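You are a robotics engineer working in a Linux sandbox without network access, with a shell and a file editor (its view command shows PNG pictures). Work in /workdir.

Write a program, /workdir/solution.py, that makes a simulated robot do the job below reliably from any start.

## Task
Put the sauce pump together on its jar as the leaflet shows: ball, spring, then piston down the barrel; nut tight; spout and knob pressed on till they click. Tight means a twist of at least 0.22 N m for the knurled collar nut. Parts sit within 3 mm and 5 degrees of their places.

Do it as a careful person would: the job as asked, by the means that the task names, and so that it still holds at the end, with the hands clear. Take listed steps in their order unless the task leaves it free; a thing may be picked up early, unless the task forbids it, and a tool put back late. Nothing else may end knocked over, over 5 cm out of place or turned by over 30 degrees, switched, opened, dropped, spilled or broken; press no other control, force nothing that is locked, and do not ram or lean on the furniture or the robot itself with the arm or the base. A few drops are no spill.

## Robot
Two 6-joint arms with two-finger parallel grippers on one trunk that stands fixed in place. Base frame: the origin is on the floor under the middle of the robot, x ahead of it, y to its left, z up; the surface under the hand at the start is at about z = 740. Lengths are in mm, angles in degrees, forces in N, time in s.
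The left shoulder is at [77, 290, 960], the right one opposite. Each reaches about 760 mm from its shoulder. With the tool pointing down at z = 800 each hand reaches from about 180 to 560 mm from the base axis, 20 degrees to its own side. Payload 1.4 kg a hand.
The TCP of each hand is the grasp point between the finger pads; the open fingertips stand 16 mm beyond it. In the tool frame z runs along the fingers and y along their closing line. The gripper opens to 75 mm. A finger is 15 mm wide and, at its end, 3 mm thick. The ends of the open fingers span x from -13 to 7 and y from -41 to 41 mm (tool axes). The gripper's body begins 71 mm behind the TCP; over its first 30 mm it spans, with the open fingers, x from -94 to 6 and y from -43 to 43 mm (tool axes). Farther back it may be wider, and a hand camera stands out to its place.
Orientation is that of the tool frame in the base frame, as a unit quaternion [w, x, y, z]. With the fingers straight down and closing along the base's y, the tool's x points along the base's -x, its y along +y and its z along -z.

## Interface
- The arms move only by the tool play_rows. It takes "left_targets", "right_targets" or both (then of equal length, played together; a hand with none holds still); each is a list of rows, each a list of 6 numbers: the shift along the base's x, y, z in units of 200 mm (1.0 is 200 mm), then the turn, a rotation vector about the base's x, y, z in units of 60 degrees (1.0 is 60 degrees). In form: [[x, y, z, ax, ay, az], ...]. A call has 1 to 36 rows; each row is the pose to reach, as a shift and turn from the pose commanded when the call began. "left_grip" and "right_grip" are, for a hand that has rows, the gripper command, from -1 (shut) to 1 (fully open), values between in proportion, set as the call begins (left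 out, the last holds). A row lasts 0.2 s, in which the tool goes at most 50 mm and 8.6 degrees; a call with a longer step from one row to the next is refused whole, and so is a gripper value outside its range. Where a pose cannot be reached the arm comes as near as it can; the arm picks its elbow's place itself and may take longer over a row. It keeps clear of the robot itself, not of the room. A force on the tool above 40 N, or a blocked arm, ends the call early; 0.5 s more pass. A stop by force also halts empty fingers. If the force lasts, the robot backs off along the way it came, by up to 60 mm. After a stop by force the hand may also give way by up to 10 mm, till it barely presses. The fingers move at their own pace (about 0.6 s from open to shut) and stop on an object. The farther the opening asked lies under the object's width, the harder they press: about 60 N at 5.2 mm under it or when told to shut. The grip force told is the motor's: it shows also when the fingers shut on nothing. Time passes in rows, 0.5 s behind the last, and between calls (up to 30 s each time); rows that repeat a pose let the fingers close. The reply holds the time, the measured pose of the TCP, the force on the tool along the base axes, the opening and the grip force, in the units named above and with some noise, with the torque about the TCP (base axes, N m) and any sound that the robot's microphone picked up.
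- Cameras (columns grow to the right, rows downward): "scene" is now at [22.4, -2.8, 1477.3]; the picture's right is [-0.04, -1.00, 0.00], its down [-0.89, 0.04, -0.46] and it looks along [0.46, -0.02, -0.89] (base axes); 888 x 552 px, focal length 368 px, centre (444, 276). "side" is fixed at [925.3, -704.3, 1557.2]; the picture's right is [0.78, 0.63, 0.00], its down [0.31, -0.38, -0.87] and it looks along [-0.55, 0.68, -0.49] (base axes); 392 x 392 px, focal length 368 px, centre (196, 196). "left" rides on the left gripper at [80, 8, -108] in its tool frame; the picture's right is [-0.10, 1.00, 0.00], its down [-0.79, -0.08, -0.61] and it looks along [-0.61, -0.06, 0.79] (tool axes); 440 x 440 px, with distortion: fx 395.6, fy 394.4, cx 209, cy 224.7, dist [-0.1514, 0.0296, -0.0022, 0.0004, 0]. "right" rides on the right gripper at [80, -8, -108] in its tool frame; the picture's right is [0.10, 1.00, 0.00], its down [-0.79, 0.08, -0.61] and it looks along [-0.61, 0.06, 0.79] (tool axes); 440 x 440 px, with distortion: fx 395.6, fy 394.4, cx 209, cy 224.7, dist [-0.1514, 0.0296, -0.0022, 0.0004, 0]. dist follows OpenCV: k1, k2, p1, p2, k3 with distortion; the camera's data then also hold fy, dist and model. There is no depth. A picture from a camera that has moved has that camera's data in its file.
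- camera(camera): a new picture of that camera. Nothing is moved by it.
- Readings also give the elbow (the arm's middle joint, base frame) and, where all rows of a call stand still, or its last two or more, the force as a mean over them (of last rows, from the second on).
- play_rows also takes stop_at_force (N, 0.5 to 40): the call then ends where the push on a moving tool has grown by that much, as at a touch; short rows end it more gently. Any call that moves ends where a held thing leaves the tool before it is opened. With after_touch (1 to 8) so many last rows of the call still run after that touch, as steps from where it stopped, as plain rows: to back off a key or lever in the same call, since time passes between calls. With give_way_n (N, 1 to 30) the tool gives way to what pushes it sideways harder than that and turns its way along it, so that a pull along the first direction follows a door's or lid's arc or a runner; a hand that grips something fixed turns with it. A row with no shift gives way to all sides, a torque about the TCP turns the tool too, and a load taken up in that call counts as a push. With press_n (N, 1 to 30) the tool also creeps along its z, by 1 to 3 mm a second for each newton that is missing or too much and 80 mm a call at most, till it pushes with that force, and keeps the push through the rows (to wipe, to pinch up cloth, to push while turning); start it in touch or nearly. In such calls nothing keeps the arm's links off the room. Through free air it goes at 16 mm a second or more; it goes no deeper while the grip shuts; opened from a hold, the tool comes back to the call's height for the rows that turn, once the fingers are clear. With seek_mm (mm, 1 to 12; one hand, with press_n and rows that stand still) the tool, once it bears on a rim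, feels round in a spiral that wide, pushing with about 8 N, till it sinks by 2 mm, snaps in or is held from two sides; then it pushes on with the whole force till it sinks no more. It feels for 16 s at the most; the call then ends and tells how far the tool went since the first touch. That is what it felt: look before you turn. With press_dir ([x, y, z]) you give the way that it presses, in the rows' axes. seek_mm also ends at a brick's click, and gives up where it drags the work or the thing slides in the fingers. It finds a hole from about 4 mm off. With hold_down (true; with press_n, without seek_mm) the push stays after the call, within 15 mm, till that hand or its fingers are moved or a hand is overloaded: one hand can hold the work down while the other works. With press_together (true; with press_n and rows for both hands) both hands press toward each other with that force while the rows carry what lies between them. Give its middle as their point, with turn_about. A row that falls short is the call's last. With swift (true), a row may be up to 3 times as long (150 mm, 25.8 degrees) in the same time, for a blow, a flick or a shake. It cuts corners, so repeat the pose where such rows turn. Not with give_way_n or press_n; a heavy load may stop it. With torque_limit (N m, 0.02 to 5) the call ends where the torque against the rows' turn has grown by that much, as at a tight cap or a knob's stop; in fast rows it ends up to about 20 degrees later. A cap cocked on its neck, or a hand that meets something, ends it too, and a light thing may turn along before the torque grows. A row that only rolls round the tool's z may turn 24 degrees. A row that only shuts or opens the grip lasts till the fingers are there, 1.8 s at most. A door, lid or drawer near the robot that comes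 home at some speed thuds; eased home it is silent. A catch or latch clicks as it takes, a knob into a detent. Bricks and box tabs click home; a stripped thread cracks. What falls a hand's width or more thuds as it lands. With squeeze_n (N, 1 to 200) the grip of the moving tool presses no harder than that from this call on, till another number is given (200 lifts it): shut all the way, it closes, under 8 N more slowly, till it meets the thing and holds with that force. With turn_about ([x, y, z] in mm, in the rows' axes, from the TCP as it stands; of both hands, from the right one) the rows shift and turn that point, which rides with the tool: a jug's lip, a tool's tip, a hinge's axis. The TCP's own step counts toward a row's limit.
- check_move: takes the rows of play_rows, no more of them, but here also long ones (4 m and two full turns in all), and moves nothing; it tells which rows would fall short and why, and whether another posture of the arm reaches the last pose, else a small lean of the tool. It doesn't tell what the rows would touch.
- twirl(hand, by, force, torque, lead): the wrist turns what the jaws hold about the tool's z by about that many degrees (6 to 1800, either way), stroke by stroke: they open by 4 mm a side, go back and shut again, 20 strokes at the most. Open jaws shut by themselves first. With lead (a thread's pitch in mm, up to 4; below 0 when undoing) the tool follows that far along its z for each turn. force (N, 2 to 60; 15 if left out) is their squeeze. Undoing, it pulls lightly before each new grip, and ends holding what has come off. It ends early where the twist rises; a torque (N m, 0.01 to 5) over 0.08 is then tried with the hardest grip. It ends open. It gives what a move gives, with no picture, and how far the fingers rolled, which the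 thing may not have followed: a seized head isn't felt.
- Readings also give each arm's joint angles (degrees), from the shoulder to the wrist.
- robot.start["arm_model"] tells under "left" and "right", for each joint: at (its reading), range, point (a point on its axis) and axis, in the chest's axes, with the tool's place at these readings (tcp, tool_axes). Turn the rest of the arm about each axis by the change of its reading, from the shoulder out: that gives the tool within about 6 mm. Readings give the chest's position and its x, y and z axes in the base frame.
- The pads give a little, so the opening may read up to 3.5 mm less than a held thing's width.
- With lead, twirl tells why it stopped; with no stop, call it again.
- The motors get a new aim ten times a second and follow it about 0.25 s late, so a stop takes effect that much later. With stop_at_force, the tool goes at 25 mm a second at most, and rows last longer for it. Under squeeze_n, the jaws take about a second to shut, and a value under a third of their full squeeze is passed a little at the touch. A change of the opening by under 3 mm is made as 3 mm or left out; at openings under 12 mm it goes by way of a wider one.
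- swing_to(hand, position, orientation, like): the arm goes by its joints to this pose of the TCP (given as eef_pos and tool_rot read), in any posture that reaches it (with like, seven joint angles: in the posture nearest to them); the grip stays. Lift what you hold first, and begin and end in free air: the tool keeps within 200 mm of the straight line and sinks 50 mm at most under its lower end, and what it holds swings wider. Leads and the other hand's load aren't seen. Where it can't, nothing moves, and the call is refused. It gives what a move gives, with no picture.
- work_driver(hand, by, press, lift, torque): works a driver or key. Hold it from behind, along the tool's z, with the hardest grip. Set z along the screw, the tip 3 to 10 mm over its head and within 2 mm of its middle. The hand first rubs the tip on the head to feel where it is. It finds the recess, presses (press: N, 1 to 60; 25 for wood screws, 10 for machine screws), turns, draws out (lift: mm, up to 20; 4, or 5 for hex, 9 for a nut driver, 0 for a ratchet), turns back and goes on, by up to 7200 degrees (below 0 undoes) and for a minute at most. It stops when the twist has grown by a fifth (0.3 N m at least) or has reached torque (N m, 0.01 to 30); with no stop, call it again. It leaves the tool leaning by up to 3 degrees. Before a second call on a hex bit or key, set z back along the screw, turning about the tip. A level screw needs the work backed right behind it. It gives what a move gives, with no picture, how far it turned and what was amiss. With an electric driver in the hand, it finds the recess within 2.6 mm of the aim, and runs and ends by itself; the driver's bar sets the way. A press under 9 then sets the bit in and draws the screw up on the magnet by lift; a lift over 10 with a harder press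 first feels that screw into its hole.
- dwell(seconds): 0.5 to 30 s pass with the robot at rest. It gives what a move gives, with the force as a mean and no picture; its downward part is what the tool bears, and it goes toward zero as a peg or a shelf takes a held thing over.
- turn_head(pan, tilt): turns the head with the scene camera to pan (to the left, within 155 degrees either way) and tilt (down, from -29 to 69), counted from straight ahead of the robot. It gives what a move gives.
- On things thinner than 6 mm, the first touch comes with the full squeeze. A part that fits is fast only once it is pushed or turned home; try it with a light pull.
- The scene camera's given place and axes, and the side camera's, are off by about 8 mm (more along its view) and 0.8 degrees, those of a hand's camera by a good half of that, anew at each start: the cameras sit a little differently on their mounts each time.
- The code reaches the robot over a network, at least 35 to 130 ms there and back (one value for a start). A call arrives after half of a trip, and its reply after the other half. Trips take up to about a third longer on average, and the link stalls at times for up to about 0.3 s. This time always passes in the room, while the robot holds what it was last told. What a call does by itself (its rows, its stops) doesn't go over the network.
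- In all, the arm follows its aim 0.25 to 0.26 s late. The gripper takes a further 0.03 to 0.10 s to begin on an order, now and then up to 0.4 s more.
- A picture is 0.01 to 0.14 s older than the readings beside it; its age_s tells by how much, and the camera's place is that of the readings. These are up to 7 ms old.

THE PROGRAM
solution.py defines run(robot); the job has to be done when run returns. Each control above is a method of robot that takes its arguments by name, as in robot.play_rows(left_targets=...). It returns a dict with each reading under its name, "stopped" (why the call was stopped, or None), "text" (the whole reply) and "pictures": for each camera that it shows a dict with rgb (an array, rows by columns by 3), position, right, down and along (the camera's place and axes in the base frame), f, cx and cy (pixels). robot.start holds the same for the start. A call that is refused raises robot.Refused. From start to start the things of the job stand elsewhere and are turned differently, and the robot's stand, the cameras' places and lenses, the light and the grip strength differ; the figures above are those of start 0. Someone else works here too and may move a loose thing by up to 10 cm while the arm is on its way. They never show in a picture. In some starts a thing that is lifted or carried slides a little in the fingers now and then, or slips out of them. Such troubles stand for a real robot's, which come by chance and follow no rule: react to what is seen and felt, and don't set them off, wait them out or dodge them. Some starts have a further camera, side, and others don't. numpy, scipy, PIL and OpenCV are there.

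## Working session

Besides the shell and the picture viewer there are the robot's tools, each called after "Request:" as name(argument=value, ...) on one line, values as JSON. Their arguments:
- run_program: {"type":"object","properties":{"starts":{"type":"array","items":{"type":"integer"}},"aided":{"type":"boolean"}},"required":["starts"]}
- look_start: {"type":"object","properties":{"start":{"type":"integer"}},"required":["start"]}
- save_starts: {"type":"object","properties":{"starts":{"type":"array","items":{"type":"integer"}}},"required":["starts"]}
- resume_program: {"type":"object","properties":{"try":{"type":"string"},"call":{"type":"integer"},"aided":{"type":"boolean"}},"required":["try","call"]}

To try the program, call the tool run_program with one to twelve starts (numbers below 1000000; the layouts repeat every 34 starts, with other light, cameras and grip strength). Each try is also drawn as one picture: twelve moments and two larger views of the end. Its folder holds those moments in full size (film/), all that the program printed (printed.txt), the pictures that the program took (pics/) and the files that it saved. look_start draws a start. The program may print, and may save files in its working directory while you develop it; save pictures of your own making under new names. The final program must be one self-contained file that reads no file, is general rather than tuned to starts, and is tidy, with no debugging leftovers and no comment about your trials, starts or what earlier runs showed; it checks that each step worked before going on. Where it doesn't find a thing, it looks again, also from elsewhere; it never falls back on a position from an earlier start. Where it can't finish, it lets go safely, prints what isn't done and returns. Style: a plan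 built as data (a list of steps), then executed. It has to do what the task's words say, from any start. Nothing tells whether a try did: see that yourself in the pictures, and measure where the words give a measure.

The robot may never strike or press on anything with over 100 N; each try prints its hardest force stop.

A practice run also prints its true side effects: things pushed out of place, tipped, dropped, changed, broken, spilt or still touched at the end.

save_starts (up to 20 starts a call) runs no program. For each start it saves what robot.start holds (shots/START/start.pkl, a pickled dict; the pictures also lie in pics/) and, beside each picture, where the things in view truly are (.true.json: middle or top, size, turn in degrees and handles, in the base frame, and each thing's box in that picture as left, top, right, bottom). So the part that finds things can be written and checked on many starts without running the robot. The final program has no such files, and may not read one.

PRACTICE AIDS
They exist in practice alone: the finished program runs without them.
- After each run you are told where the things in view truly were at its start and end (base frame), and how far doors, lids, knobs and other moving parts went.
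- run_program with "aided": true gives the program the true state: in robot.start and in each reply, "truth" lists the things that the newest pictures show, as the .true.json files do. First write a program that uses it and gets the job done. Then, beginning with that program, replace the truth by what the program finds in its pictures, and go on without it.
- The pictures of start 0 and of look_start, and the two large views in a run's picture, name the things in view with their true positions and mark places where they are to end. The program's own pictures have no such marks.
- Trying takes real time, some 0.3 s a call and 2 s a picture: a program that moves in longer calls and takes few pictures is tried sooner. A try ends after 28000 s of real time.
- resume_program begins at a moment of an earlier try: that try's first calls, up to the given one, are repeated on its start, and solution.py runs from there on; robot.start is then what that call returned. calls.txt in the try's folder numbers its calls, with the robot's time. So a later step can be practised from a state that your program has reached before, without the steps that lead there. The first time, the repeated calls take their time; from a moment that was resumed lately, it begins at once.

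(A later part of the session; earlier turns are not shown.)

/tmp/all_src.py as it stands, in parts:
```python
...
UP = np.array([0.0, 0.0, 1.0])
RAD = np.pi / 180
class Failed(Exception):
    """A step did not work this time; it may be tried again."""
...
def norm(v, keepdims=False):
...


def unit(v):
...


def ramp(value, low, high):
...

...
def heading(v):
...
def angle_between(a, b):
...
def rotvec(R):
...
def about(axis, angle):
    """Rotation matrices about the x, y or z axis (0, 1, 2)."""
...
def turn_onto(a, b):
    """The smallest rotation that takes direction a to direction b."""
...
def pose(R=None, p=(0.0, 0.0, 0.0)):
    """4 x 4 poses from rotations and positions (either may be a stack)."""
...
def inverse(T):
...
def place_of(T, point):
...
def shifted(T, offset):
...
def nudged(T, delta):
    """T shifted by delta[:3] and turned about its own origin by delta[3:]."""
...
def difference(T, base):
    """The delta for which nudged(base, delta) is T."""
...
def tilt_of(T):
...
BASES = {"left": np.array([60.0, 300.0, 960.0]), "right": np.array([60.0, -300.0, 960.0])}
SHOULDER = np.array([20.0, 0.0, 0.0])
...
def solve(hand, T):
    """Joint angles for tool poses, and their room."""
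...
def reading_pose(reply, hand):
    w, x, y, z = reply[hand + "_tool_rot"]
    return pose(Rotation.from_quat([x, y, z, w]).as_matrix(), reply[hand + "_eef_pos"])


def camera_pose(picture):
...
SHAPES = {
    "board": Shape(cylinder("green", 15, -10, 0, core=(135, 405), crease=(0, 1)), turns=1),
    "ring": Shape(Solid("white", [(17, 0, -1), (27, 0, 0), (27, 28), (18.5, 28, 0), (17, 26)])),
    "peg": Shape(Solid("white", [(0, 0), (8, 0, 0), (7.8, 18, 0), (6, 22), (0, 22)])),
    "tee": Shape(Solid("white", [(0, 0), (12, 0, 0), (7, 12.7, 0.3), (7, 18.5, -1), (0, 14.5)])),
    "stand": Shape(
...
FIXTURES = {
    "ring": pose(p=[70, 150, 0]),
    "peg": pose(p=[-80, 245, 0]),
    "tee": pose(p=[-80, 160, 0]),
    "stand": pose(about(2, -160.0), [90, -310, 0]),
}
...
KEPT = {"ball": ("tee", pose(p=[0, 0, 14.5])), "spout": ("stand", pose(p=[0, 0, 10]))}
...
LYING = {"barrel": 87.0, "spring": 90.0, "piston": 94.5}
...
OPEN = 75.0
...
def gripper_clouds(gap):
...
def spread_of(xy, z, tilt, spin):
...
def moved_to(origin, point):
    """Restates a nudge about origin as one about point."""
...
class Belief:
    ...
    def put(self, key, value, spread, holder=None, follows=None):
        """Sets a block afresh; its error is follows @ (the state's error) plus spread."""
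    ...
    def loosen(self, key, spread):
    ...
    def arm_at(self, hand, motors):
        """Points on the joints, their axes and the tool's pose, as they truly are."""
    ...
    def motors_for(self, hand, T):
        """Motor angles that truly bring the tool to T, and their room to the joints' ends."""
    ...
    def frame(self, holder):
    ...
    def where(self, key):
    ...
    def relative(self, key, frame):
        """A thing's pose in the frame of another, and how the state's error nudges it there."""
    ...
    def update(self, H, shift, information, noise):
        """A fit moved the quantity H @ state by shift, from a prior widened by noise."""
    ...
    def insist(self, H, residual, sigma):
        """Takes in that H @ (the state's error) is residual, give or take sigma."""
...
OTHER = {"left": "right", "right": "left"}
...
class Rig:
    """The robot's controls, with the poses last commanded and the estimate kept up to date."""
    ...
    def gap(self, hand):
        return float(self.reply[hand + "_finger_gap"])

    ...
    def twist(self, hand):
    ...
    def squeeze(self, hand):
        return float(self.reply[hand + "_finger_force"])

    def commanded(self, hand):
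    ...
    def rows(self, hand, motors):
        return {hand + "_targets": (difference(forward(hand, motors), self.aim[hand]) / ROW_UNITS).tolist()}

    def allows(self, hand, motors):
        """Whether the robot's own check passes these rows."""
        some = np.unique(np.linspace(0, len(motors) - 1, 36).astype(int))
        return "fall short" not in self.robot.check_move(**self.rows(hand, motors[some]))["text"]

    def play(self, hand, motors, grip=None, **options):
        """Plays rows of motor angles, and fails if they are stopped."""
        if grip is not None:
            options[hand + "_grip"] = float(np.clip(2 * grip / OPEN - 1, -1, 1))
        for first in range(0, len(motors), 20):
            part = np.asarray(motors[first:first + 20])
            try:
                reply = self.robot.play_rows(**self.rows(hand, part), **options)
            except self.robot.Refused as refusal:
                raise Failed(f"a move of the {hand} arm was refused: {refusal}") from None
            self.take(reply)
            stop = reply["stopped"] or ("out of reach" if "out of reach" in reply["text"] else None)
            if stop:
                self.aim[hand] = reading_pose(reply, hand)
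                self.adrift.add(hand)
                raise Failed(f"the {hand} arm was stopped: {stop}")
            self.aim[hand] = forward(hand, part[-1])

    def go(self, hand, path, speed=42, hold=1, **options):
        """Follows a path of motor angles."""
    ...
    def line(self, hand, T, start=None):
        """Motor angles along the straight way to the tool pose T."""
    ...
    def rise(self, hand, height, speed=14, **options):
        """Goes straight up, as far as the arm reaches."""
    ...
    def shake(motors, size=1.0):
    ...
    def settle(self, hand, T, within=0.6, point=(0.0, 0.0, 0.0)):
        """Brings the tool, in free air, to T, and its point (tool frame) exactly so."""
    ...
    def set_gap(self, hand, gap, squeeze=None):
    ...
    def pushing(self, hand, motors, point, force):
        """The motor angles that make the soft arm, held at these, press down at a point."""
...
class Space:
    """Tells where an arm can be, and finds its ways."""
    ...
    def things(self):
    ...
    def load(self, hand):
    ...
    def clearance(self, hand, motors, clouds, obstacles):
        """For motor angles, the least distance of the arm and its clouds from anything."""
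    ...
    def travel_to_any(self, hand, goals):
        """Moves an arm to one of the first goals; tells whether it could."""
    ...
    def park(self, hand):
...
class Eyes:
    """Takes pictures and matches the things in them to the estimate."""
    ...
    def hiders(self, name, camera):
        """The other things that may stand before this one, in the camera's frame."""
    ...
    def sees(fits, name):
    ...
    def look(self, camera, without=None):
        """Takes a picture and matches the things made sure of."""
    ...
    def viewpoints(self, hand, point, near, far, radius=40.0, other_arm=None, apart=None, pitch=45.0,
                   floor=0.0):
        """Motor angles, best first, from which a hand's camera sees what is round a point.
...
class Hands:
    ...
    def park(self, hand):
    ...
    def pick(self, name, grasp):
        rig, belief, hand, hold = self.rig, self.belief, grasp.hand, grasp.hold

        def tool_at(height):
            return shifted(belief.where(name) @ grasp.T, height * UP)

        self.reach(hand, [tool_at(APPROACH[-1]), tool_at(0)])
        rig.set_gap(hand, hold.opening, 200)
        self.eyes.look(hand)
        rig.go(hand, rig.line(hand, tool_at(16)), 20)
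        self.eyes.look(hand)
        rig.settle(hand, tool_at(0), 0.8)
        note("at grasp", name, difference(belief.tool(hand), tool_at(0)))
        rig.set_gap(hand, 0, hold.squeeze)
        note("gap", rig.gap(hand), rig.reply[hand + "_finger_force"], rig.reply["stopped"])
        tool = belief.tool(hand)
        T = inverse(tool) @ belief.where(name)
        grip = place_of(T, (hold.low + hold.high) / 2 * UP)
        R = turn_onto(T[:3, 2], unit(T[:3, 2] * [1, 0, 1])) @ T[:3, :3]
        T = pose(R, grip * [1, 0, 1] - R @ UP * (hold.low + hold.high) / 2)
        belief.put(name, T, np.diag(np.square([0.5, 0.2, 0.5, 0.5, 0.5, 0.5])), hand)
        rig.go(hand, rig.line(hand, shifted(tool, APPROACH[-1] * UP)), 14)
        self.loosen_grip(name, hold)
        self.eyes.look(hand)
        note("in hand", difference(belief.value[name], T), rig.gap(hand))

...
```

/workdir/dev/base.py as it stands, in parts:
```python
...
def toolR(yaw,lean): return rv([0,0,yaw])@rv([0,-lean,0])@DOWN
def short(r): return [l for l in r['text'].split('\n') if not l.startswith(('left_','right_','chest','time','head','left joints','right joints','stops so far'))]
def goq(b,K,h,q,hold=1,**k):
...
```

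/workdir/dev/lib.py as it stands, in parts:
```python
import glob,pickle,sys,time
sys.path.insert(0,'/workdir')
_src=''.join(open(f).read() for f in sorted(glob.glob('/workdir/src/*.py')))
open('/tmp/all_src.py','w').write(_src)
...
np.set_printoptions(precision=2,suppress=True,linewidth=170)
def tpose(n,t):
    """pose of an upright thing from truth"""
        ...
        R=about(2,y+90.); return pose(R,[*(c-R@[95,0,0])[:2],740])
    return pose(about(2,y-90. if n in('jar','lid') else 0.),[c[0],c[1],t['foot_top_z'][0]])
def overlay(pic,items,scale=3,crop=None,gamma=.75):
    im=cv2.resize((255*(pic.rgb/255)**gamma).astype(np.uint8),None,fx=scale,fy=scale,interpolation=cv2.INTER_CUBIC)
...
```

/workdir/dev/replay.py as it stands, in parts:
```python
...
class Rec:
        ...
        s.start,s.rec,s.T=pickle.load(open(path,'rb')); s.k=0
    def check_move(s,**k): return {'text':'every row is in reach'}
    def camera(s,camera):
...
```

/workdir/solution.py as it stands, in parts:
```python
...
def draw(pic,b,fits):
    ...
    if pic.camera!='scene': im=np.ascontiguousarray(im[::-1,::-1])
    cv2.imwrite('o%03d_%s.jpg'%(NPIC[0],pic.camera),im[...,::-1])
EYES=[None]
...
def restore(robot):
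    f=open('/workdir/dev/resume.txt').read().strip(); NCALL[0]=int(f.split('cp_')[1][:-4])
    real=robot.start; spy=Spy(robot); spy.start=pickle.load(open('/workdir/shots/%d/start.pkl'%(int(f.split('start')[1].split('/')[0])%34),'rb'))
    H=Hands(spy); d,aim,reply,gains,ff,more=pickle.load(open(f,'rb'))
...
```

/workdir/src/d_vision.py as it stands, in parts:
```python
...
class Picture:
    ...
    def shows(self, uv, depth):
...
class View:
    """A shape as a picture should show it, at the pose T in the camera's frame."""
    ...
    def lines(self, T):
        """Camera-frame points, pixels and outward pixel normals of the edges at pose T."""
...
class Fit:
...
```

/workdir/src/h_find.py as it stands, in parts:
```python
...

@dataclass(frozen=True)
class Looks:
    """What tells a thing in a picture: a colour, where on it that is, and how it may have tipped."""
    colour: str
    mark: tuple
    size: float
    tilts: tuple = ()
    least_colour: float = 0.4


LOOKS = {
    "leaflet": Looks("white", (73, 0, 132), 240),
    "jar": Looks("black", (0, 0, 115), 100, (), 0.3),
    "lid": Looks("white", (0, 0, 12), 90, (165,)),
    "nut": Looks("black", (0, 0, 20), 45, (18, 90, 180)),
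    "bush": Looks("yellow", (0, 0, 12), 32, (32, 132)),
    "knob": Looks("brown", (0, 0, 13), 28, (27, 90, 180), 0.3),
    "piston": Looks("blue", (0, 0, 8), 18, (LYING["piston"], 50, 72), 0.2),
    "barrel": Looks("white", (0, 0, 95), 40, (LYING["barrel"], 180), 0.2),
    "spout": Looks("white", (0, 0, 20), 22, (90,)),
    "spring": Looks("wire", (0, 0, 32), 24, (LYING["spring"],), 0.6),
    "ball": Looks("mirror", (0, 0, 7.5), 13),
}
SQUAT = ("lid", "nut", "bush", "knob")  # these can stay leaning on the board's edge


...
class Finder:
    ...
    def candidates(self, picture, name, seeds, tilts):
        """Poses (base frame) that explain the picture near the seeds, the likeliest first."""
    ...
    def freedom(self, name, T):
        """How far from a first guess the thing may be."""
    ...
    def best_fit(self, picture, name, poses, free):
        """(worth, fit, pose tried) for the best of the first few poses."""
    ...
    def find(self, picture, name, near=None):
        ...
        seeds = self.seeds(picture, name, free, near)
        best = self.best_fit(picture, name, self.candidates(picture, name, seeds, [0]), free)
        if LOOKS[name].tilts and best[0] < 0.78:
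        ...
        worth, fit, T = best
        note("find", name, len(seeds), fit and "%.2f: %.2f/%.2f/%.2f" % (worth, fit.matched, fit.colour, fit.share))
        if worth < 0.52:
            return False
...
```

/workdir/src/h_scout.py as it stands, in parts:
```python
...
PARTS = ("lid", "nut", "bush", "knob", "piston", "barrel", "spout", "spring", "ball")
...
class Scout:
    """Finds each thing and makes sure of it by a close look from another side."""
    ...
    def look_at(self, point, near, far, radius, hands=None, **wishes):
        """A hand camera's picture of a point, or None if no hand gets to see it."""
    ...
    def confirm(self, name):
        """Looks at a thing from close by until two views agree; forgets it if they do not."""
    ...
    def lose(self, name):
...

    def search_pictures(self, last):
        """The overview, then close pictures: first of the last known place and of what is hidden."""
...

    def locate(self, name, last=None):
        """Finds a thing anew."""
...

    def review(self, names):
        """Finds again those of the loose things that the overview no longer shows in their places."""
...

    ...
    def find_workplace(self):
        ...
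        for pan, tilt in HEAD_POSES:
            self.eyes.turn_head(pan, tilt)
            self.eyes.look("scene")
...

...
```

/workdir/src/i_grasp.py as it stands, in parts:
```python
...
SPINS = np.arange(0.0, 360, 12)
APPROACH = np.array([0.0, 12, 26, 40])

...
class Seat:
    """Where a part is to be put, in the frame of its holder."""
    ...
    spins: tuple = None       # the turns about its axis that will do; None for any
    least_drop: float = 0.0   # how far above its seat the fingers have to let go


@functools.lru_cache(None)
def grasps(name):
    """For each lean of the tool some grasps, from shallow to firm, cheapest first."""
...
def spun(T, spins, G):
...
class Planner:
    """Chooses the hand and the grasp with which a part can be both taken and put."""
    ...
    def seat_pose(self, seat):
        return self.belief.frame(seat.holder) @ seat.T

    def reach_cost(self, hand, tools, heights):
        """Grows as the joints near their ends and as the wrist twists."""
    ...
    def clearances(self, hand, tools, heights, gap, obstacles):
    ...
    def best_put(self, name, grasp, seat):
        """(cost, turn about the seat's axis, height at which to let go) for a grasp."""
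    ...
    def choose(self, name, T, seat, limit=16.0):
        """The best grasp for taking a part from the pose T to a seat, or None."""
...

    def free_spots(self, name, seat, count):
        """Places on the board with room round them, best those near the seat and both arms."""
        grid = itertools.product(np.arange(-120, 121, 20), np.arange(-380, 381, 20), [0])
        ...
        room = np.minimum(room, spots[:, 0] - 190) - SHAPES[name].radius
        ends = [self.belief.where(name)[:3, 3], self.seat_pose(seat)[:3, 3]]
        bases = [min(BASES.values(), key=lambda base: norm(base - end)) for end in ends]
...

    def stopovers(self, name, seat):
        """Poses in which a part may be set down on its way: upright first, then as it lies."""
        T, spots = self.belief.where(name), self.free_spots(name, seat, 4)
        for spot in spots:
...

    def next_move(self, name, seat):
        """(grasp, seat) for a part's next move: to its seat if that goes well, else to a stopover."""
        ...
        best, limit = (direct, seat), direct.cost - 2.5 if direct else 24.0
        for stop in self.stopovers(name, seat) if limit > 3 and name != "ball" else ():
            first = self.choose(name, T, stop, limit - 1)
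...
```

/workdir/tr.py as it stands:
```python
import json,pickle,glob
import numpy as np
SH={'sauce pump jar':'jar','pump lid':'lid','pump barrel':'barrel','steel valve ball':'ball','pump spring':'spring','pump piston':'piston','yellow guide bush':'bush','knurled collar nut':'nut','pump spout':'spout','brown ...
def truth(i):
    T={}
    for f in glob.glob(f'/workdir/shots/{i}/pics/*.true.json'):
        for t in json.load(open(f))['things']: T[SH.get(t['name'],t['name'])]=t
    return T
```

```bash
cd /workdir && python3 - <<'E'
def sub(f,a,b,n=1):
    s=open(f).read(); assert a in s,(f,a); open(f,'w').write(s.replace(a,b,n))
s=open('src/h_find.py').read()
a=s.index("@dataclass(frozen=True)\nclass Looks"); b=s.index("SQUAT =")
s=s[:a]+'''@dataclass(frozen=True)
class Looks:
    """What tells a thing in a picture: a colour, where on it that is, and how it may have tipped."""
    colour: str
    mark: tuple
    size: float
    least_colour: float = 0.4
    tilts: tuple = ()
    rare_tilts: tuple = ()


LOOKS = {
    "leaflet": Looks("white", (73, 0, 132), 240),
    "jar": Looks("black", (0, 0, 115), 100, 0.3),
    "lid": Looks("white", (0, 0, 12), 90, 0.4, (), (20, 165)),
    "nut": Looks("black", (0, 0, 20), 45, 0.4, (18,), (90, 180)),
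    "bush": Looks("yellow", (0, 0, 12), 32, 0.4, (32,), (132, 180)),
    "knob": Looks("brown", (0, 0, 13), 28, 0.3, (27,), (90, 180)),
    "piston": Looks("blue", (0, 0, 8), 18, 0.2, (LYING["piston"],), (50, 72)),
    "barrel": Looks("white", (0, 0, 95), 40, 0.2, (LYING["barrel"],), (60, 180)),
    "spout": Looks("white", (0, 0, 20), 22, 0.4, (), (90,)),
    "spring": Looks("wire", (0, 0, 32), 24, 0.6, (LYING["spring"],)),
    "ball": Looks("mirror", (0, 0, 7.5), 13),
}
'''+s[b:]
a=s.index("        best = self.best_fit(picture, name, self.candidates(picture, name, seeds, [0])"); b=s.index("        note(\"find\"")
s=s[:a]+'''        worth, fit, T = 0.0, None, None
        for tilts, handicap in (((0,), 0.0), (LOOKS[name].tilts, 0.02), (LOOKS[name].rare_tilts, 0.08)):
            if tilts and worth < 0.9 - 1.5 * handicap:
                best = self.best_fit(picture, name, self.candidates(picture, name, seeds, tilts), free)
                if best[0] - handicap > worth:
                    worth, fit, T = best[0] - handicap, *best[1:]
'''+s[b:]
s=s.replace("if worth < 0.52:","if worth < 0.5:")
open('src/h_find.py','w').write(s)
s=open('src/i_grasp.py').read()
s=s.replace('''    least_drop: float = 0.0   # how far above its seat the fingers have to let go
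''','''    least_drop: float = 0.0   # how far above its seat the fingers have to let go
    guide: str = None         # the thing whose tip it meets first, if that is not its holder
    facing: str = None        # the thing whose x axis it has to point along
''')
s=s.replace('''        return self.belief.frame(seat.holder) @ seat.T
''','''        T = self.belief.frame(seat.holder) @ seat.T
        if seat.facing:
            T = T @ pose(about(2, heading(self.belief.where(seat.facing)[:3, 0] @ T[:3, :3])))
        return T
''')
s=s.rstrip('\n')+'''

    def next_stop(self, name, grasp, seat):
        """For a part that is held: its seat if it can be put there, else a stopover."""
        held = replace(grasp, T=inverse(self.belief.value[name]))
        if self.best_put(name, held, seat)[0] < np.inf:
            return seat
        stops = [stop for stop in self.stopovers(name, seat) if self.best_put(name, held, stop)[0] < np.inf]
        if not stops:
            raise Failed(f"the {name} cannot be put down as it is held")
        return next((stop for stop in stops[:6] if self.choose(name, stop.T, seat)), stops[0])

    def strokes(self, name, sinks):
        """(grasp, turns about its axis) with the longest way through which a hand can turn a part."""
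        T, step = pose(p=self.belief.where(name)[:3, 3]), 6.0
        spins, best = np.arange(0, 360, step), (0, None, None)
        obstacles = self.space.obstacles(without=(name,))
        for grasp, hand in itertools.product(grasps(name), BASES):
            if LONGEST_STROKE - 25 * grasp.cost <= best[0]:
                break
            tools = spun(T, spins, grasp.T)
            free = self.reach_cost(hand, tools, (-sinks, 0, 20)) < 2.2
            if free.any():
                free[free] = self.clearances(hand, tools[free], (-sinks, 0), OPEN, obstacles) > 1.5
            for run in np.split(np.arange(2 * len(spins)), np.flatnonzero(~np.tile(free, 2))):
                spare = max(0, len(run) - 2 - int(LONGEST_STROKE / step)) // 2
                run = run[1 + spare:len(run) - spare]
                worth = step * (len(run) - 1) - 25 * grasp.cost
                if len(run) > 5 and (best[1] is None or worth > best[0]):
                    best = worth, replace(grasp, hand=hand), step * run[::-1]
        if best[1] is None:
            raise Failed(f"no hand can turn the {name}")
        return best[1:]


'''
s=s.replace('''APPROACH = np''','''LONGEST_STROKE = 150.0
APPROACH = np''')
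open('src/i_grasp.py','w').write(s)
E
cat > src/j_hands.py <<'E'
# ---------------------------------------------------------------- handling

HIDDEN = ("ball", "spring")  # these cannot be seen once they are in place
PRESS_FORCES = (6, 10, 14, 18, 23, 28, 34)


class Hands:
    """Takes parts, and keeps track of the one that is held."""

    def __init__(self, robot):
        self.rig = Rig(robot)
        self.belief, self.space = self.rig.belief, Space(self.rig)
        self.eyes, self.planner = Eyes(self.rig, self.space), Planner(self.space)
        self.scout = Scout(self.eyes)
        self.held, self.grasp = None, None
        self.missed = {}  # where a part was believed to be when the hand's camera did not show it

    def watch(self, hand, point, tools):
        """Brings the other hand to where it sees the point while this one works; lists the cameras."""
        other = OTHER[hand]
        postures = list(self.belief.motors_for(hand, np.array(tools))[0])
        sight = tools[0][:3, :3] @ self.belief.value[hand][:3, 2]
        goals = self.eyes.viewpoints(other, point, 170, 330, 40, postures, apart=sight, pitch=32)
        return [hand, other] if self.space.travel_to_any(other, goals) else [hand]

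    def grips(self, hand, hold):
        return -4.5 < self.rig.gap(hand) - hold.width < 3.5

    def check_still_there(self, name, hand):
        """Fails if the hand's camera should show the part and does not, unless that was so before."""
        fits, place = self.eyes.look(hand), self.scout.middle(name)
        if name in fits and not fits[name].accepted and norm(place - self.missed.get(name, 0)) > 4:
            self.missed[name] = place
            self.eyes.sure.discard(name)
            raise Failed(f"the {name} is not where it was")

    def pick(self, name, grasp, lift):
        rig, belief, hand, hold = self.rig, self.belief, grasp.hand, grasp.hold

        def tool_at(height):
            return shifted(belief.where(name) @ grasp.T, height * UP)

        self.space.reach(hand, [tool_at(APPROACH[-1]), tool_at(0)])
        rig.set_gap(hand, hold.opening, 200)
        belief.loosen(name, spread_of(0.8, 0, 0, 1.0 if SHAPES[name].turns else 0))
        self.check_still_there(name, hand)
        rig.go(hand, rig.line(hand, tool_at(16)), 20)
        self.check_still_there(name, hand)
        rig.settle(hand, tool_at(0), 0.8)
        note("at grasp", name, difference(belief.tool(hand), tool_at(0)))
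        rig.set_gap(hand, 0, hold.squeeze)
        note("gap", rig.gap(hand), rig.squeeze(hand))
        if not self.grips(hand, hold):
            self.eyes.sure.discard(name)
            raise Failed(f"the fingers did not close on the {name}")
        tool, middle = belief.tool(hand), (hold.low + hold.high) / 2 * UP
        T = inverse(tool) @ belief.where(name)
        R = turn_onto(T[:3, 2], unit(T[:3, 2] * [1, 0, 1])) @ T[:3, :3]
        belief.put(name, pose(R, place_of(T, middle) * [1, 0, 1] - R @ middle),
                   np.diag(np.square([0.5, 0.2, 0.5, 0.5, 0.5, 0.5])), hand)
        self.held, self.grasp = name, grasp
        rig.rise(hand, lift)
        self.look_at_load([hand], 1.5)

    def loosen_grip(self, amount):
        """Allows for the held part having slid and swung between the pads."""
        T, hold = self.belief.value[self.held], self.grasp.hold
        lever = moved_to(place_of(T, (hold.low + hold.high) / 2 * UP), T[:3, 3])
        slide = lever @ np.diag(np.square([1.0, 0.08, 1.0, 0.2, 2.2, 0.2])) @ lever.T
        spin = np.r_[0, 0, 0, T[:3, 2]] * (1.2 if SHAPES[self.held].turns else 0.1)
        self.belief.loosen(self.held, amount ** 2 * (slide + np.outer(spin, spin)))

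    def look_at_load(self, cameras, slack):
        """Measures how the part sits in the hand, searching wider if it has slid."""
        name = self.held
        if not self.grips(self.grasp.hand, self.grasp.hold):
            raise Failed(f"the {name} has slipped out")
        self.loosen_grip(slack)
        widened = name in HIDDEN
        for camera in cameras:
            self.eyes.look(camera, without=name)
            fits = self.eyes.track(self.eyes.picture, [name], 0.55 if widened else 0.68)
            if name in fits and not fits[name].accepted and not widened:
                self.loosen_grip(5)
                self.eyes.track(self.eyes.picture, [name])
                widened = True
        note("in hand", difference(self.belief.value[name], inverse(self.grasp.T)), self.rig.gap(self.grasp.hand))

    def let_go(self, hand, gap, holder=None):
        """Opens the fingers; a part that they held is taken to stay about where it is."""
        name, self.held = self.held, None
        self.belief.place(name, self.belief.where(name), spread_of(1, 2.5, 1.5, 1.5), like=name, holder=holder)
        self.rig.set_gap(hand, gap, 200)

    def free_hands(self):
        """After a mishap: an empty hand opens, and both go up into free air."""
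        if self.held and not self.grips(self.grasp.hand, self.grasp.hold):
            name = self.held
            self.let_go(self.grasp.hand, OPEN if self.rig.gap(self.grasp.hand) > 40 else 50)
            self.eyes.sure.discard(name)
        for hand in BASES:
            if not self.space.load(hand) and self.rig.squeeze(hand) > 1:
                self.rig.set_gap(hand, min(max(self.rig.gap(hand) + 14, 30), OPEN), 200)
            for _ in range(4):
                clouds = gripper_clouds(self.rig.gap(hand)) + self.space.load(hand)
                if self.space.clearance(hand, self.belief.links[hand][None], clouds, self.space.obstacles(hand)) > 10:
                    break
                self.rig.rise(hand, 30)


class Fitting:
    """The held part on its way into a seat."""

    def __init__(self, hands, seat):
        self.hands, self.seat = hands, seat
        self.rig, self.belief, self.planner = hands.rig, hands.belief, hands.planner
        self.name, self.hand, self.hold = hands.held, hands.grasp.hand, hands.grasp.hold
        held = replace(hands.grasp, T=inverse(self.belief.value[self.name]))
        _, self.spin, self.drop = self.planner.best_put(self.name, held, seat)
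        self.cameras = [self.hand]

    def tool_at(self, height):
        """The tool's pose that holds the part so high over its seat."""
        seat = self.seat
        T = self.planner.seat_pose(seat) @ pose(p=height * UP)
        if seat.guide:
            tip = place_of(self.belief.where(seat.guide), SHAPES[seat.guide].points[:, 2].max() * UP)
            aside = place_of(inverse(T), tip) * [1, 1, 0]
            T = T @ pose(p=aside * ramp(height, 0.1 * seat.mouth, 0.8 * seat.mouth))
        return spun(T, self.spin, inverse(self.belief.value[self.name]))

    def in_seat(self):
        """The part's pose as seen from its seat."""
        return inverse(self.planner.seat_pose(self.seat)) @ self.belief.where(self.name)

    def height(self):
        return self.in_seat()[2, 3]

    def off(self):
        X = self.in_seat()
        return np.r_[X[:3, 3], X[:2, 2] / RAD, heading(X[:3, 0])]

    def motors_at(self, height):
        return self.belief.motors_for(self.hand, self.tool_at(height))[0]

    def shoulder_stroke(self, depth):
        """The turn of the shoulder that lowers the part by depth; the other joints stay stuck."""
        reach = norm((self.planner.seat_pose(self.seat)[:3, 3] - BASES[self.hand])[:2]) - SHOULDER[0]
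        return np.array([0, depth / reach / RAD, 0, 0, 0, 0])

    def approach(self):
        mouth = self.seat.mouth
        over = mouth + (28 if self.belief.motors_for(self.hand, self.tool_at(mouth + 28))[1] > 3 else 14)
        self.hands.space.reach(self.hand, [self.tool_at(over), self.tool_at(self.drop)])
        if self.seat.holder:
            point = place_of(self.planner.seat_pose(self.seat), (mouth + 8) * UP)
            self.cameras = self.hands.watch(self.hand, point, [self.tool_at(over), self.tool_at(self.drop)])
        self.hands.look_at_load(self.cameras, 2.0)

    def align(self):
        """Brings the part, by eye, to just over the mouth."""
        belief, hand = self.belief, self.hand
        for rounds in range(4):
            aim = belief.arm_at(hand, self.motors_at(self.seat.mouth) - self.shoulder_stroke(5))[2]
            miss = difference(belief.where(self.name), aim @ belief.value[self.name])
            note("miss", miss)
            if rounds and norm(miss[:2]) < 0.55 + 0.2 * rounds and abs(miss[2]) < 2 and norm(miss[3:]) < 2.5:
                return
            self.rig.settle(hand, aim, 0.5, belief.value[self.name][:3, 3])
            self.hands.look_at_load(self.cameras, 0.5)

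    def sinks_to(self, height, wiggles):
        """Whether the part gets down to this height, if need be with wiggling under a light push."""
        for size in wiggles:
            if self.height() > height:
                point = self.belief.where(self.name)[:3, 3]
                motors = self.rig.pushing(self.hand, self.rig.commanded(self.hand), point, 1.0)
                self.rig.play(self.hand, self.rig.shake(motors, size))
                note("wiggle", self.off(), self.rig.force(self.hand))
        return self.height() <= height

    def enter(self):
        """Lowers the part through the mouth; tells whether it went in."""
        way = self.seat.mouth - self.drop
        aim, stroke = self.rig.commanded(self.hand), self.shoulder_stroke(5 + min(way + 3, 11))
        self.rig.play(self.hand, [aim + share * stroke for share in (0.2, 0.4, 0.6, 0.8, 1, 1)])
        note("entry", self.off(), self.rig.force(self.hand), "drop", self.drop)
        return self.sinks_to(self.seat.mouth - min(3.0, way - 3), (0.5, 0.9))

    def lower(self, spare):
        """Goes on down to where the fingers let go; tells whether the part gets there."""
        if self.height() > self.drop + 1:
            self.rig.go(self.hand, self.rig.line(self.hand, self.tool_at(self.drop - 2)), 8)
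            note("down", self.off(), self.rig.force(self.hand))
        return self.sinks_to(self.drop + spare, (0.4, 0.7, 0.9))

    def insert(self, spare=2.5):
        self.approach()
        for _ in range(3):
            self.align()
            if self.enter() and self.lower(spare):
                return
            self.rig.go(self.hand, self.rig.line(self.hand, self.tool_at(self.seat.mouth + 14)), 10)
            self.belief.loosen(self.seat.guide or self.seat.holder, spread_of(1.2, 0.3, 0.5, 0.3))
            self.hands.look_at_load(self.cameras, 3.0)
        raise Failed(f"the {self.name} did not go into its place")

    def press_till_click(self, heard_before):
        """Presses the part down harder and harder; tells whether it has clicked home."""
        rig, hand = self.rig, self.hand
        rest, point = self.motors_at(self.height()), self.belief.where(self.name)[:3, 3] + 12 * UP

        def clicked():
            return any("snap" in sound or "click" in sound for sound in rig.sounds[heard_before:])

        for force in PRESS_FORCES:
            if not clicked():
                rig.go(hand, [rig.pushing(hand, rest, point, force)], 10, hold=2)
                note("press", force, self.off(), rig.force(hand))
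        rig.go(hand, [self.motors_at(0.5) if clicked() else rest], 10, hold=2)
        note("pressed", self.off(), rig.force(hand))
        return clicked()

    def set_down(self):
        """Stands or lays the part on the board."""
        self.approach()
        self.rig.settle(self.hand, self.tool_at(self.drop + 5), 1.0)
        self.hands.look_at_load(self.cameras, 0.5)
        self.rig.go(self.hand, self.rig.line(self.hand, self.tool_at(self.drop - 2)), 4)
        note("set down", self.off(), self.rig.force(self.hand))
        self.sinks_to(self.drop + 2, (0.3,))

    def release(self):
        """Lets go and draws back; the part is expected in its seat."""
        seat, belief = self.seat, self.belief
        X = pose(about(2, heading(self.in_seat()[:3, 0])))
        self.hands.let_go(self.hand, min(self.hold.width + 13, OPEN))
        belief.place(self.name, self.planner.seat_pose(seat) @ X, spread_of(1, 2, 1.2, 2), seat.holder, seat.holder)
        self.rig.rise(self.hand, 24)

    def verify(self):
        """Fails unless a camera shows the part in its seat."""
        name, eyes, scout = self.name, self.hands.eyes, self.hands.scout
        seen = [eyes.sees(eyes.look(camera), name) for camera in self.cameras]
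        for pitch in (35, 50):
            if not any(seen):
                self.belief.loosen(name, spread_of(2, 5, 5, 4))
                eyes.sure.discard(name)
                picture = scout.look_at(scout.middle(name), 190, 330, 40, pitch=pitch,
                                        apart=self.belief.where(eyes.picture.camera)[:3, 2])
                seen.append(picture is not None and eyes.sees(eyes.track(picture, [name], 0.62), name))
        if not any(seen):
            raise Failed(f"the {name} is not to be seen in its place")
        eyes.sure.add(name)
        X = self.in_seat()
        note("seated", name, self.off())
        if norm(X[:2, 3]) > 3 or abs(X[2, 3]) > 2.8 or tilt_of(X) > 5:
            raise Failed(f"the {name} does not sit in its place")
        H = self.belief.relative(name, self.seat.holder)[1][:5]
        self.belief.insist(H, np.r_[-X[:3, 3], rotvec(turn_onto(X[:3, 2], UP))[:2]], [0.5, 0.5, 0.6, 0.8, 0.8])


E
cat > src/k_job.py <<'E'
# ---------------------------------------------------------------- the job

PITCH = 3.0         # of the nut's thread
TIGHT = 0.42        # N m read at the hand; friction in the wrist is part of that
ATTEMPTS = 7


@dataclass(frozen=True)
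class Step:
    text: str
    action: object
    part: str = None
    seat: Seat = None


class Job(Hands):
    """The actions that the plan's steps name. Each may be called again after it has failed."""

    def __init__(self, robot):
        super().__init__(robot)
        self.fitted = {}

    def find_parts(self, step):
        if "jar" in self.eyes.sure and abs(self.scout.label) > 0.1:
            self.scout.review(PARTS)
        else:
            self.scout.survey()

    def fetch(self, name, seat):
        """Gets a part into a hand that can put it into its seat, setting it down between if need be."""
        for _ in range(5):
            stop = seat
            if self.held is None:
                self.scout.review([part for part in PARTS if part not in self.fitted])
                grasp, stop = self.planner.next_move(name, seat)
                note("==", name, grasp.hand, grasp.cost, "lean", angle_between(grasp.T[:3, 2], -UP), "w", grasp.hold.width, "to", stop.holder)
                X = inverse(self.planner.seat_pose(seat)) @ self.belief.where(name)
                inside = norm(X[:2, 3]) < 20 and X[2, 3] > -10
                self.pick(name, grasp, max(APPROACH[-1], inside * (seat.mouth + 14 - X[2, 3])))
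            stop = self.planner.next_stop(name, self.grasp, seat, stop)
            if stop is seat:
                for part in self.fitted:
                    self.belief.loosen(part, spread_of(0.25, 0.05, 0.3, 0.2))
                return Fitting(self, seat)
            self.put_aside(stop)
        raise Failed(f"the {name} cannot be taken in a way that suits its place")

    def put_aside(self, stop):
        fitting = Fitting(self, stop)
        fitting.set_down()
        fitting.release()
        self.scout.recheck(fitting.name, fitting.hand)

    def put_in(self, step):
        fitting = self.fetch(step.part, step.seat)
        fitting.insert()
        fitting.release()
        if step.part in HIDDEN:
            self.scout.lose(step.part)
        else:
            fitting.verify()
        self.note_fitted(step)

    def press_on(self, step):
        fitting = self.fetch(step.part, step.seat)
        heard_before = len(self.rig.sounds)
        fitting.insert(spare=4.5)
        if not fitting.press_till_click(heard_before):
            raise Failed(f"the {step.part} did not click")
        fitting.release()
        self.note_fitted(step)
        try:
            fitting.verify()
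        except Failed as why:
            print(f"the {step.part} has clicked, though {why}")
            self.eyes.sure.add(step.part)

    def note_fitted(self, step):
        self.fitted[step.part] = step.seat

    def screw_tight(self, step):
        rig, belief, name = self.rig, self.belief, step.part

        def height():
            return (inverse(self.planner.seat_pose(step.seat)) @ belief.where(name))[2, 3]

        grasp, spins = self.planner.strokes(name, max(height(), 0))
        hand, stroke, squeeze = grasp.hand, spins[0] - spins[-1], 17.0
        note("== strokes", hand, "lean", angle_between(grasp.T[:3, 2], -UP), stroke, "height", height())

        def tools(turns, start_height):
            heights = np.maximum(start_height - (spins[0] - turns) / 360 * PITCH, 0) - 0.5
            centre = place_of(self.planner.seat_pose(step.seat), np.zeros(3))
            return shifted(spun(pose(p=centre), turns, grasp.T), np.outer(heights, UP))

        self.space.park(OTHER[hand])
        over = shifted(tools(spins, height())[len(spins) // 2], 14 * UP)
        if norm(belief.tool(hand)[:3, 3] - over[:3, 3]) > 0:
            rig.set_gap(hand, OPEN, 200)
        self.space.reach(hand, [over])
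        self.eyes.look(hand)
        back, free_twists = spins[len(spins) // 2::-1], []
        for _ in range(int(1700 / stroke) + 2):
            level = height()
            rig.go(hand, belief.motors_for(hand, shifted(tools(back, 0), max(level, 0) * UP))[0])
            rig.settle(hand, tools(spins, level)[0], 1.0)
            rig.set_gap(hand, 0, squeeze)
            if not self.grips(hand, grasp.hold):
                raise Failed(f"the fingers did not close on the {name}")
            twists, path = [], belief.motors_for(hand, tools(spins, level))[0]
            for part in np.array_split(path[1:], int(stroke / 50) + 1):
                rig.go(hand, part, hold=2)
                twists.append(rig.twist(hand))
                if twists[-1] > TIGHT + 0.1:
                    break
            note("stroke", level, np.array(twists) * 100, rig.gap(hand), rig.squeeze(hand), rig.force(hand))
            held_with = rig.squeeze(hand)
            rig.set_gap(hand, OPEN, 200)
            back = spins[:len(spins) * len(twists) // (int(stroke / 50) + 1)][::-1]
            belief.value[name] = shifted(belief.value[name], -min(stroke / 360 * PITCH, max(level, 0)) * UP)
            belief.loosen(name, spread_of(0.1, 0.5, 0.3, 0))
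            self.eyes.look(hand)
            if max(twists) > TIGHT:
                break
            if max(twists) > 0.2 or held_with < 11:
                squeeze = min(squeeze + 3, 32)
        else:
            raise Failed(f"the {name} did not come tight")
        rig.rise(hand, 24)
        note("tight", height())
        if height() > 2.5:
            raise Failed(f"the {name} has jammed before its end")
        self.note_fitted(step)

    def clear_hands(self, step):
        for hand in BASES:
            self.space.park(hand)

    def give_up(self):
        """Puts down what is held, if that can be done, and takes the hands away."""
        for action in (self.free_hands, self.put_down_anywhere, lambda: self.clear_hands(None)):
            try:
                action()
            except Failed as why:
                print(f"while stopping: {why}")

    def put_down_anywhere(self):
        if self.held:
            self.put_aside(self.planner.next_stop(self.held, self.grasp, None, None))


def seat(holder, z, mouth=0.0, **details):
    return Seat(holder, pose(p=z * UP), mouth, **details)


PLAN = [
    Step("find the parts", Job.find_parts),
    Step("lay the lid on the jar", Job.put_in, "lid", seat("jar", 112, 8, spins=(0, 180))),
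    Step("hang the barrel in the lid", Job.put_in, "barrel", seat("lid", -68, 100)),
    Step("put the ball down the barrel", Job.put_in, "ball", seat("barrel", 3.5, 106.5, least_drop=104)),
    Step("put the spring down the barrel", Job.put_in, "spring", seat("barrel", 24, 86, least_drop=44)),
    Step("put the piston down the barrel", Job.put_in, "piston", seat("barrel", 88, 22)),
    Step("slide the bush down the rod", Job.put_in, "bush", seat("barrel", 103.8, 71, guide="piston")),
    Step("set the nut on the lid's neck", Job.put_in, "nut", seat("lid", 29.5, 77.5, guide="piston")),
    Step("screw the nut tight", Job.screw_tight, "nut", seat("lid", 20.5)),
    Step("press the spout on, over the label", Job.press_on, "spout",
         seat("piston", 70, 17, spins=(0,), facing="jar")),
    Step("press the knob on", Job.press_on, "knob", seat("spout", 30, 9)),
    Step("take the hands away", Job.clear_hands),
]


def carry_out(job, step):
    """Tries a step until it works; tells whether it did."""
    for attempt in range(ATTEMPTS):
        try:
            if attempt:
                job.free_hands()
            step.action(job, step)
            return True
        except Failed as why:
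            print(f"{step.text}: {why}")
    return False


def run(robot):
    job = Job(robot)
    for number, step in enumerate(PLAN):
        if not carry_out(job, step):
            job.give_up()
            print("not done: " + "; ".join(left.text for left in PLAN[number:]))
            return
    print("The pump is together.")
E
python3 - <<'E'
def sub(f,a,b,n=1):
    s=open(f).read(); assert a in s,(f,a); open(f,'w').write(s.replace(a,b,n))
s=open('/workdir/src/i_grasp.py').read()
a=s.index("    def next_stop("); b=s.index("    def strokes(")
s=s[:a]+'''    def next_stop(self, name, grasp, seat, planned):
        """For a part that is held: where it was to go if it can be put there, else a stopover."""
        held = replace(grasp, T=inverse(self.belief.value[name]))
        if planned and self.best_put(name, held, planned)[0] < np.inf:
            return planned
        stops = [stop for stop in self.stopovers(name, seat) if self.best_put(name, held, stop)[0] < np.inf]
        if not stops:
            raise Failed(f"the {name} cannot be put down as it is held")
        return next((stop for stop in stops[:6] if seat and self.choose(name, stop.T, seat)), stops[0])

'''+s[b:]
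s=s.replace('''        ends = [self.belief.where(name)[:3, 3], self.seat_pose(seat)[:3, 3]]''','''        ends = [self.belief.where(thing)[:3, 3] for thing in (name, "jar")]''')
s=s.replace("def free_spots(self, name, seat, count):","def free_spots(self, name, count):").replace("best those near the seat and both arms","best those that suit the arms at both ends")
s=s.replace("def stopovers(self, name, seat):","def stopovers(self, name):").replace("self.free_spots(name, seat, 4)","self.free_spots(name, 4)").replace("self.stopovers(name, seat)","self.stopovers(name)")
open('/workdir/src/i_grasp.py','w').write(s)
sub('/workdir/src/h_scout.py','''    def review(self, names):''','''    def recheck(self, name, hand):
        """Makes sure of a thing that a hand has just put down."""
        self.eyes.sure.discard(name)
        T = self.belief.where(name)
        self.belief.loosen(name, self.finder.freedom(name, T))
        self.found_from[name] = hand, self.middle(name) + 300 * UP
        if not self.confirm(name):
            self.locate(name, T[:3, 3])

    def review(self, names):''')
E
cat > dev/hooks.py <<'E'

# ---- dev hooks
import time,pickle,traceback
np.set_printoptions(precision=1,suppress=True,linewidth=200)
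SH={'sauce pump jar':'jar','pump lid':'lid','pump barrel':'barrel','steel valve ball':'ball','pump spring':'spring','pump piston':'piston','yellow guide bush':'bush','knurled collar nut':'nut','pump spout':'spout','brown pump knob':'knob','green pump board':'board','sauce pump leaflet':'leaflet'}
LOG=open('log.txt','w'); TRUTH={}; NPIC=[0]; NCALL=[0]; T0=time.time()
def note(*a):
    _print('[%d]'%NCALL[0],*[round(float(x),2) if isinstance(x,(float,np.floating)) else x for x in a],file=LOG,flush=True)
_print=print
def print(*a,**k):
    note('PRINT',*a); _print(*a,**k)
class Spy:
    def __init__(s,robot): s.r=robot; s.start=robot.start; s.Refused=robot.Refused; s.see(robot.start)
    def see(s,r):
        for t in r.get('truth') or []: TRUTH[SH.get(t['name'],t['name'])]=t
    def __getattr__(s,n):
        def f(**k):
            NCALL[0]+=1; r=getattr(s.r,n)(**k); s.see(r)
            if n=='check_move' and 'fall short' in r['text']: note('CHECK',r['text'][:160].replace('\n',' '))
            if n not in('camera','check_move','turn_head'):
                if r.get('stopped') or n!='play_rows' or 'out of reach' in r['text'] or 'sound' in r['text'] or 'hear' in r['text']:
                    note('REPLY',n,r.get('stopped'),' | '.join(l for l in r['text'].split('\n') if not l.startswith(('left_','right_','chest','head','time_s','stops so','left joints','right joints')))[:300])
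            return r
        return f
PEND=[None]
def flush():
    if PEND[0] is None: return
    im,name,txt=PEND[0]; PEND[0]=None
    if 'scene' not in name: im=np.ascontiguousarray(im[::-1,::-1])
    cv2.imwrite(name,im[...,::-1],[cv2.IMWRITE_JPEG_QUALITY,80])
_shoot=Eyes.shoot
def shoot(s,camera):
    flush(); NPIC[0]+=1; PEND[0]=None; pic=_shoot(s,camera)
    im=cv2.resize((255*(pic.rgb/255)**.75).astype(np.uint8),None,fx=2,fy=2,interpolation=cv2.INTER_CUBIC)
    m=cv2.resize((pic.clear<9e3).astype(np.uint8),None,fx=2,fy=2,interpolation=cv2.INTER_NEAREST); im[(m>0)&(cv2.erode(m,np.ones((3,3)))==0)]=(0,255,255)
    PEND[0]=(im,'o%03d_%s.jpg'%(NPIC[0],camera),[]); return pic
Eyes.shoot=shoot
_track=Eyes.track
def track(s,pic,names,*a,**k):
    fits=_track(s,pic,names,*a,**k); b=s.belief
    if fits: note('pic',NPIC[0],pic.camera,' '.join('%s%s %.2f/%.0f'%('' if f.accepted else '!',n,f.matched,f.surprise) for n,f in fits.items()))
    for n,f in fits.items():
        v=View(pic,SHAPES[n],b.relative(n,pic.camera)[0],s.hiders(n,pic.camera))
        if len(v.rows)==0 or PEND[0] is None: continue
        P_,uv,_=v.lines(v.T)
        for u in uv[pic.shows(uv,P_[:,2])]: cv2.circle(PEND[0][0],tuple(np.rint((u+.5)*2-.5).astype(int).tolist()),1,(255,0,255) if f.accepted else (255,0,0),-1)
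    return fits
Eyes.track=track
def tell(b,names):
    for n in names:
        if n in TRUTH and n in b.value: t=TRUTH[n]; T=b.where(n); note('TRUTH',n,t['centre'],t['foot_top_z'],'yaw',t['yaw'],'tilt',t.get('tilt'),'belief',place_of(T,SHAPES[n].middle),T[2,3],heading(T[:3,0])+90,tilt_of(T))
def checkpoint(job,k):
    rig=job.rig; r,pic=rig.robot,job.eyes.picture; rig.robot=job.eyes.picture=None
    rig.reply={a:v for a,v in rig.reply.items() if a not in('pictures','truth')}
    D=lambda o,skip:{a:v for a,v in o.__dict__.items() if a not in skip}
    links=('rig','belief','space','eyes','planner','scout','finder','robot')
    S={a:D(o,links) for a,o in dict(job=job,rig=rig,belief=job.belief,eyes=job.eyes,scout=job.scout,space=job.space).items()}
    S['job']={**S['job'],'fitted':list(job.fitted),'held':None,'grasp':None}
    pickle.dump((k,NPIC[0],S),open('cp%02d_%d.pkl'%(k,NCALL[0]),'wb')); rig.robot=r; job.eyes.picture=pic
def restore(robot,f):
    NCALL[0]=int(f.split('_')[-1][:-4]); spy=Spy(robot); spy.start=pickle.load(open('/workdir/shots/%d/start.pkl'%(int(f.split('start')[1].split('/')[0])%34),'rb'))
    job=Job(spy); k,NPIC[0],S=pickle.load(open(f,'rb'))
    for a,o in dict(job=job,rig=job.rig,belief=job.belief,eyes=job.eyes,scout=job.scout,space=job.space).items(): o.__dict__.update(S[a])
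    job.fitted={s.part:s.seat for s in PLAN[:k] if s.part}
    return job,k
RESUME=None; UNTIL=99
def run(robot):
    job,k=restore(robot,RESUME) if RESUME else (Job(Spy(robot)),0)
    try:
        for number,step in enumerate(PLAN):
            if number<k or number>=UNTIL: continue
            note('#### STEP',number,step.text,'t',job.rig.reply['time_s'],'real',round(time.time()-T0))
            if not carry_out(job,step):
                job.give_up(); print('not done: from',step.text); return
            tell(job.belief,[step.part] if step.part else PARTS if number==0 else [])
            checkpoint(job,number+1)
        print('The pump is together.')
    except Exception:
        note('CRASH',traceback.format_exc()); raise
    finally: flush(); note('END t',job.rig.reply['time_s'],'real',round(time.time()-T0))
E
cat > dev/world.py <<'E'
# offline world from truth (upright things only unless tilted poses are given)
class FakeRobot:
    class Refused(Exception): pass
    def __init__(s,i): s.start=pickle.load(open(f'/workdir/shots/{i}/start.pkl','rb'))
    def check_move(s,**k): return {'text':'every row is in reach'}
def fill(b,T,noise=0):
    b.place('board',tpose('board',T['board']),spread_of(1,.05,.01,.5))
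    B=b.where('board')
    for n,X in FIXTURES.items(): b.put(n,X,spread_of(.2,.1,.05,.2),'board')
    for n in T:
        if n in KEPT: b.put(n,KEPT[n][1],spread_of(.3,.3,1,2),KEPT[n][0])
        elif n in SHAPES and n!='board': b.place(n,tpose(n,T[n]),spread_of(2,.1,.05,2) if n!='leaflet' else spread_of(8,1,1,2))
E
cat > dev/smoke.py <<'E'
# kinematic stand-in for the robot: catches crashes and planning failures.  usage: smoke.py START [checkpoint]
import sys,os,pickle,json,glob,numpy as np,time
sys.path.insert(0,'/workdir')
from scipy.spatial.transform import Rotation as Ro
from tr import truth
os.makedirs('/tmp/smoke'+sys.argv[1],exist_ok=True); os.chdir('/tmp/smoke'+sys.argv[1])
src=''.join(open(f).read() for f in sorted(glob.glob('/workdir/src/*.py'))+['/workdir/dev/hooks.py']); open('all.py','w').write(src)
exec(compile(src,os.getcwd()+'/all.py','exec'))
lib=open('/workdir/dev/lib.py').read(); exec(lib[lib.index('def tpose'):lib.index('def overlay')]); exec(open('/workdir/dev/world.py').read())
i=int(sys.argv[1]); JOB=[None]
class R:
    class Refused(Exception): pass
    def __init__(s):
        s.start=pickle.load(open(f'/workdir/shots/{i%34}/start.pkl','rb')); s.r={k:v for k,v in s.start.items() if k!='pictures'}
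        s.T={h:reading_pose(s.start,h) for h in('left','right')}
        s.m={h:inverse(s.T[h])@camera_pose(s.start['pictures'][h]) for h in s.T}; s.n=0; s.sq=0
    def rep(s,text=''):
        for h,T in s.T.items():
            q=Ro.from_matrix(T[:3,:3]).as_quat(); s.r[h+'_eef_pos']=T[:3,3].tolist(); s.r[h+'_tool_rot']=[q[3],*q[:3]]
        s.r['time_s']=s.n*.2
        return {**s.r,'stopped':None,'text':text,'pictures':{}}
    def play_rows(s,**k):
        f=sys._getframe(); names=[]; grasp=None
        while f: names.append(f.f_code.co_name); grasp=grasp or f.f_locals.get('grasp'); f=f.f_back
        for h in s.T:
            if h+'_targets' in k:
                rows=np.array(k[h+'_targets'])*np.r_[[200]*3,[60]*3]; assert 1<=len(rows)<=36
                Ts=np.array([s.T[h]]+[nudged(s.T[h],r) for r in rows]); d=difference(Ts[1:],Ts[:-1])
                assert norm(d[:,:3]).max()<50 and norm(d[:,3:]).max()<8.6,d
                if solve(h,Ts[1:])[1].min()<-2.5: note('CHECK ROOM',solve(h,Ts[1:])[1].min(),names[2:8])
                s.T[h]=Ts[-1]; s.n+=len(rows)+2.5
                if h+'_grip' in k:
                    g=(k[h+'_grip']+1)*37.5; s.r[h+'_finger_gap']=g or grasp.hold.width-1; s.r[h+'_finger_force']=0 if g else 15; s.sq+=(g==0 and 'screw_tight' in names)
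                s.r[h+'_moment']=[0,0,.6*(s.sq>3)]
        return s.rep('heard: snap' if 'press_till_click' in names else '')
    def check_move(s,**k): return {'text':'every row is in reach'}
    def camera(s,camera):
        d=dict(s.start['pictures'][camera]); d['rgb']=d['rgb'][:24,:24]
        if camera in s.T:
            C=s.T[camera]@s.m[camera]; d.update(position=C[:3,3],right=C[:3,0],down=C[:3,1],along=C[:3,2])
        return {'pictures':{camera:d},'text':''}
    def __getattr__(s,n): return lambda **k: s.rep()
Eyes.shoot=lambda s,c: setattr(s,'picture',type('P',(),{'camera':c})) or s.picture
Eyes.track=lambda s,p,names,*a: {n:Fit(None,None,.9,.9,1,1,True) for n in names}
Scout.check=lambda s,p,n: (s.found_from.pop(n),s.eyes.sure.add(n))
def survey(s):
    b=s.belief
    if sys.argv[2:]:
        S=pickle.load(open(sys.argv[2],'rb'))[2]['belief']; keep=(b.motors,b.links,b.nominal_mount); b.__dict__.update(S); b.motors,b.links,b.nominal_mount=keep
    else:
        T=truth(i%34); fill(b,T); b.put('scene',pose(p=[20,0,1477]),np.eye(6))
    s.eyes.sure.update(s.space.things()); s.label=1
    for h in BASES: s.space.park(h)
Scout.survey=survey
PITCH=9.
r=R(); t=time.time(); run(r); LOG.flush()
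os.system("grep -E '==|CHECK|END' log.txt | cut -d' ' -f2- | tr '\\n' ';'; echo")
E
python3 dev/smoke.py 2; python3 dev/smoke.py 12
```

```text
== lid left 0.4 lean 0.0 w 42.6 to jar;== barrel left 1.29 lean 10.0 w 42 to lid;== ball left 0.22 lean 0.0 w 15 to barrel;== spring left 0.18 lean 0.0 w 23 to barrel;== piston left 0.1 lean 10.0 w 12 to barrel;== bush left 1.49 lean 10.0 w 21 to barrel;== nut left 0.38 lean 20.0 w 55.8 to lid;== strokes left lean 28.0 156.0 height 9.0;== spout right 0.66 lean 28.0 w 26 to piston;== knob left 1.34 lean 10.0 w 35.8 to spout;END t 409.9 real 18;
The pump is together.
== lid left 1.04 lean 20.0 w 42.6 to jar;== barrel left 2.06 lean 28.0 w 42 to lid;== ball left 1.05 lean 20.0 w 15 to barrel;== spring left 0.64 lean 20.0 w 23 to barrel;== piston right 1.08 lean 28.0 w 12 to barrel;== bush right 3.1 lean 42.0 w 21 to barrel;== nut right 0.4 lean 20.0 w 55.8 to lid;== strokes right lean 28.0 156.0 height 9.0;== spout right 0.84 lean 20.0 w 26 to piston;== knob right 1.71 lean 20.0 w 35.8 to spout;END t 371.3 real 17;
The pump is together.
```

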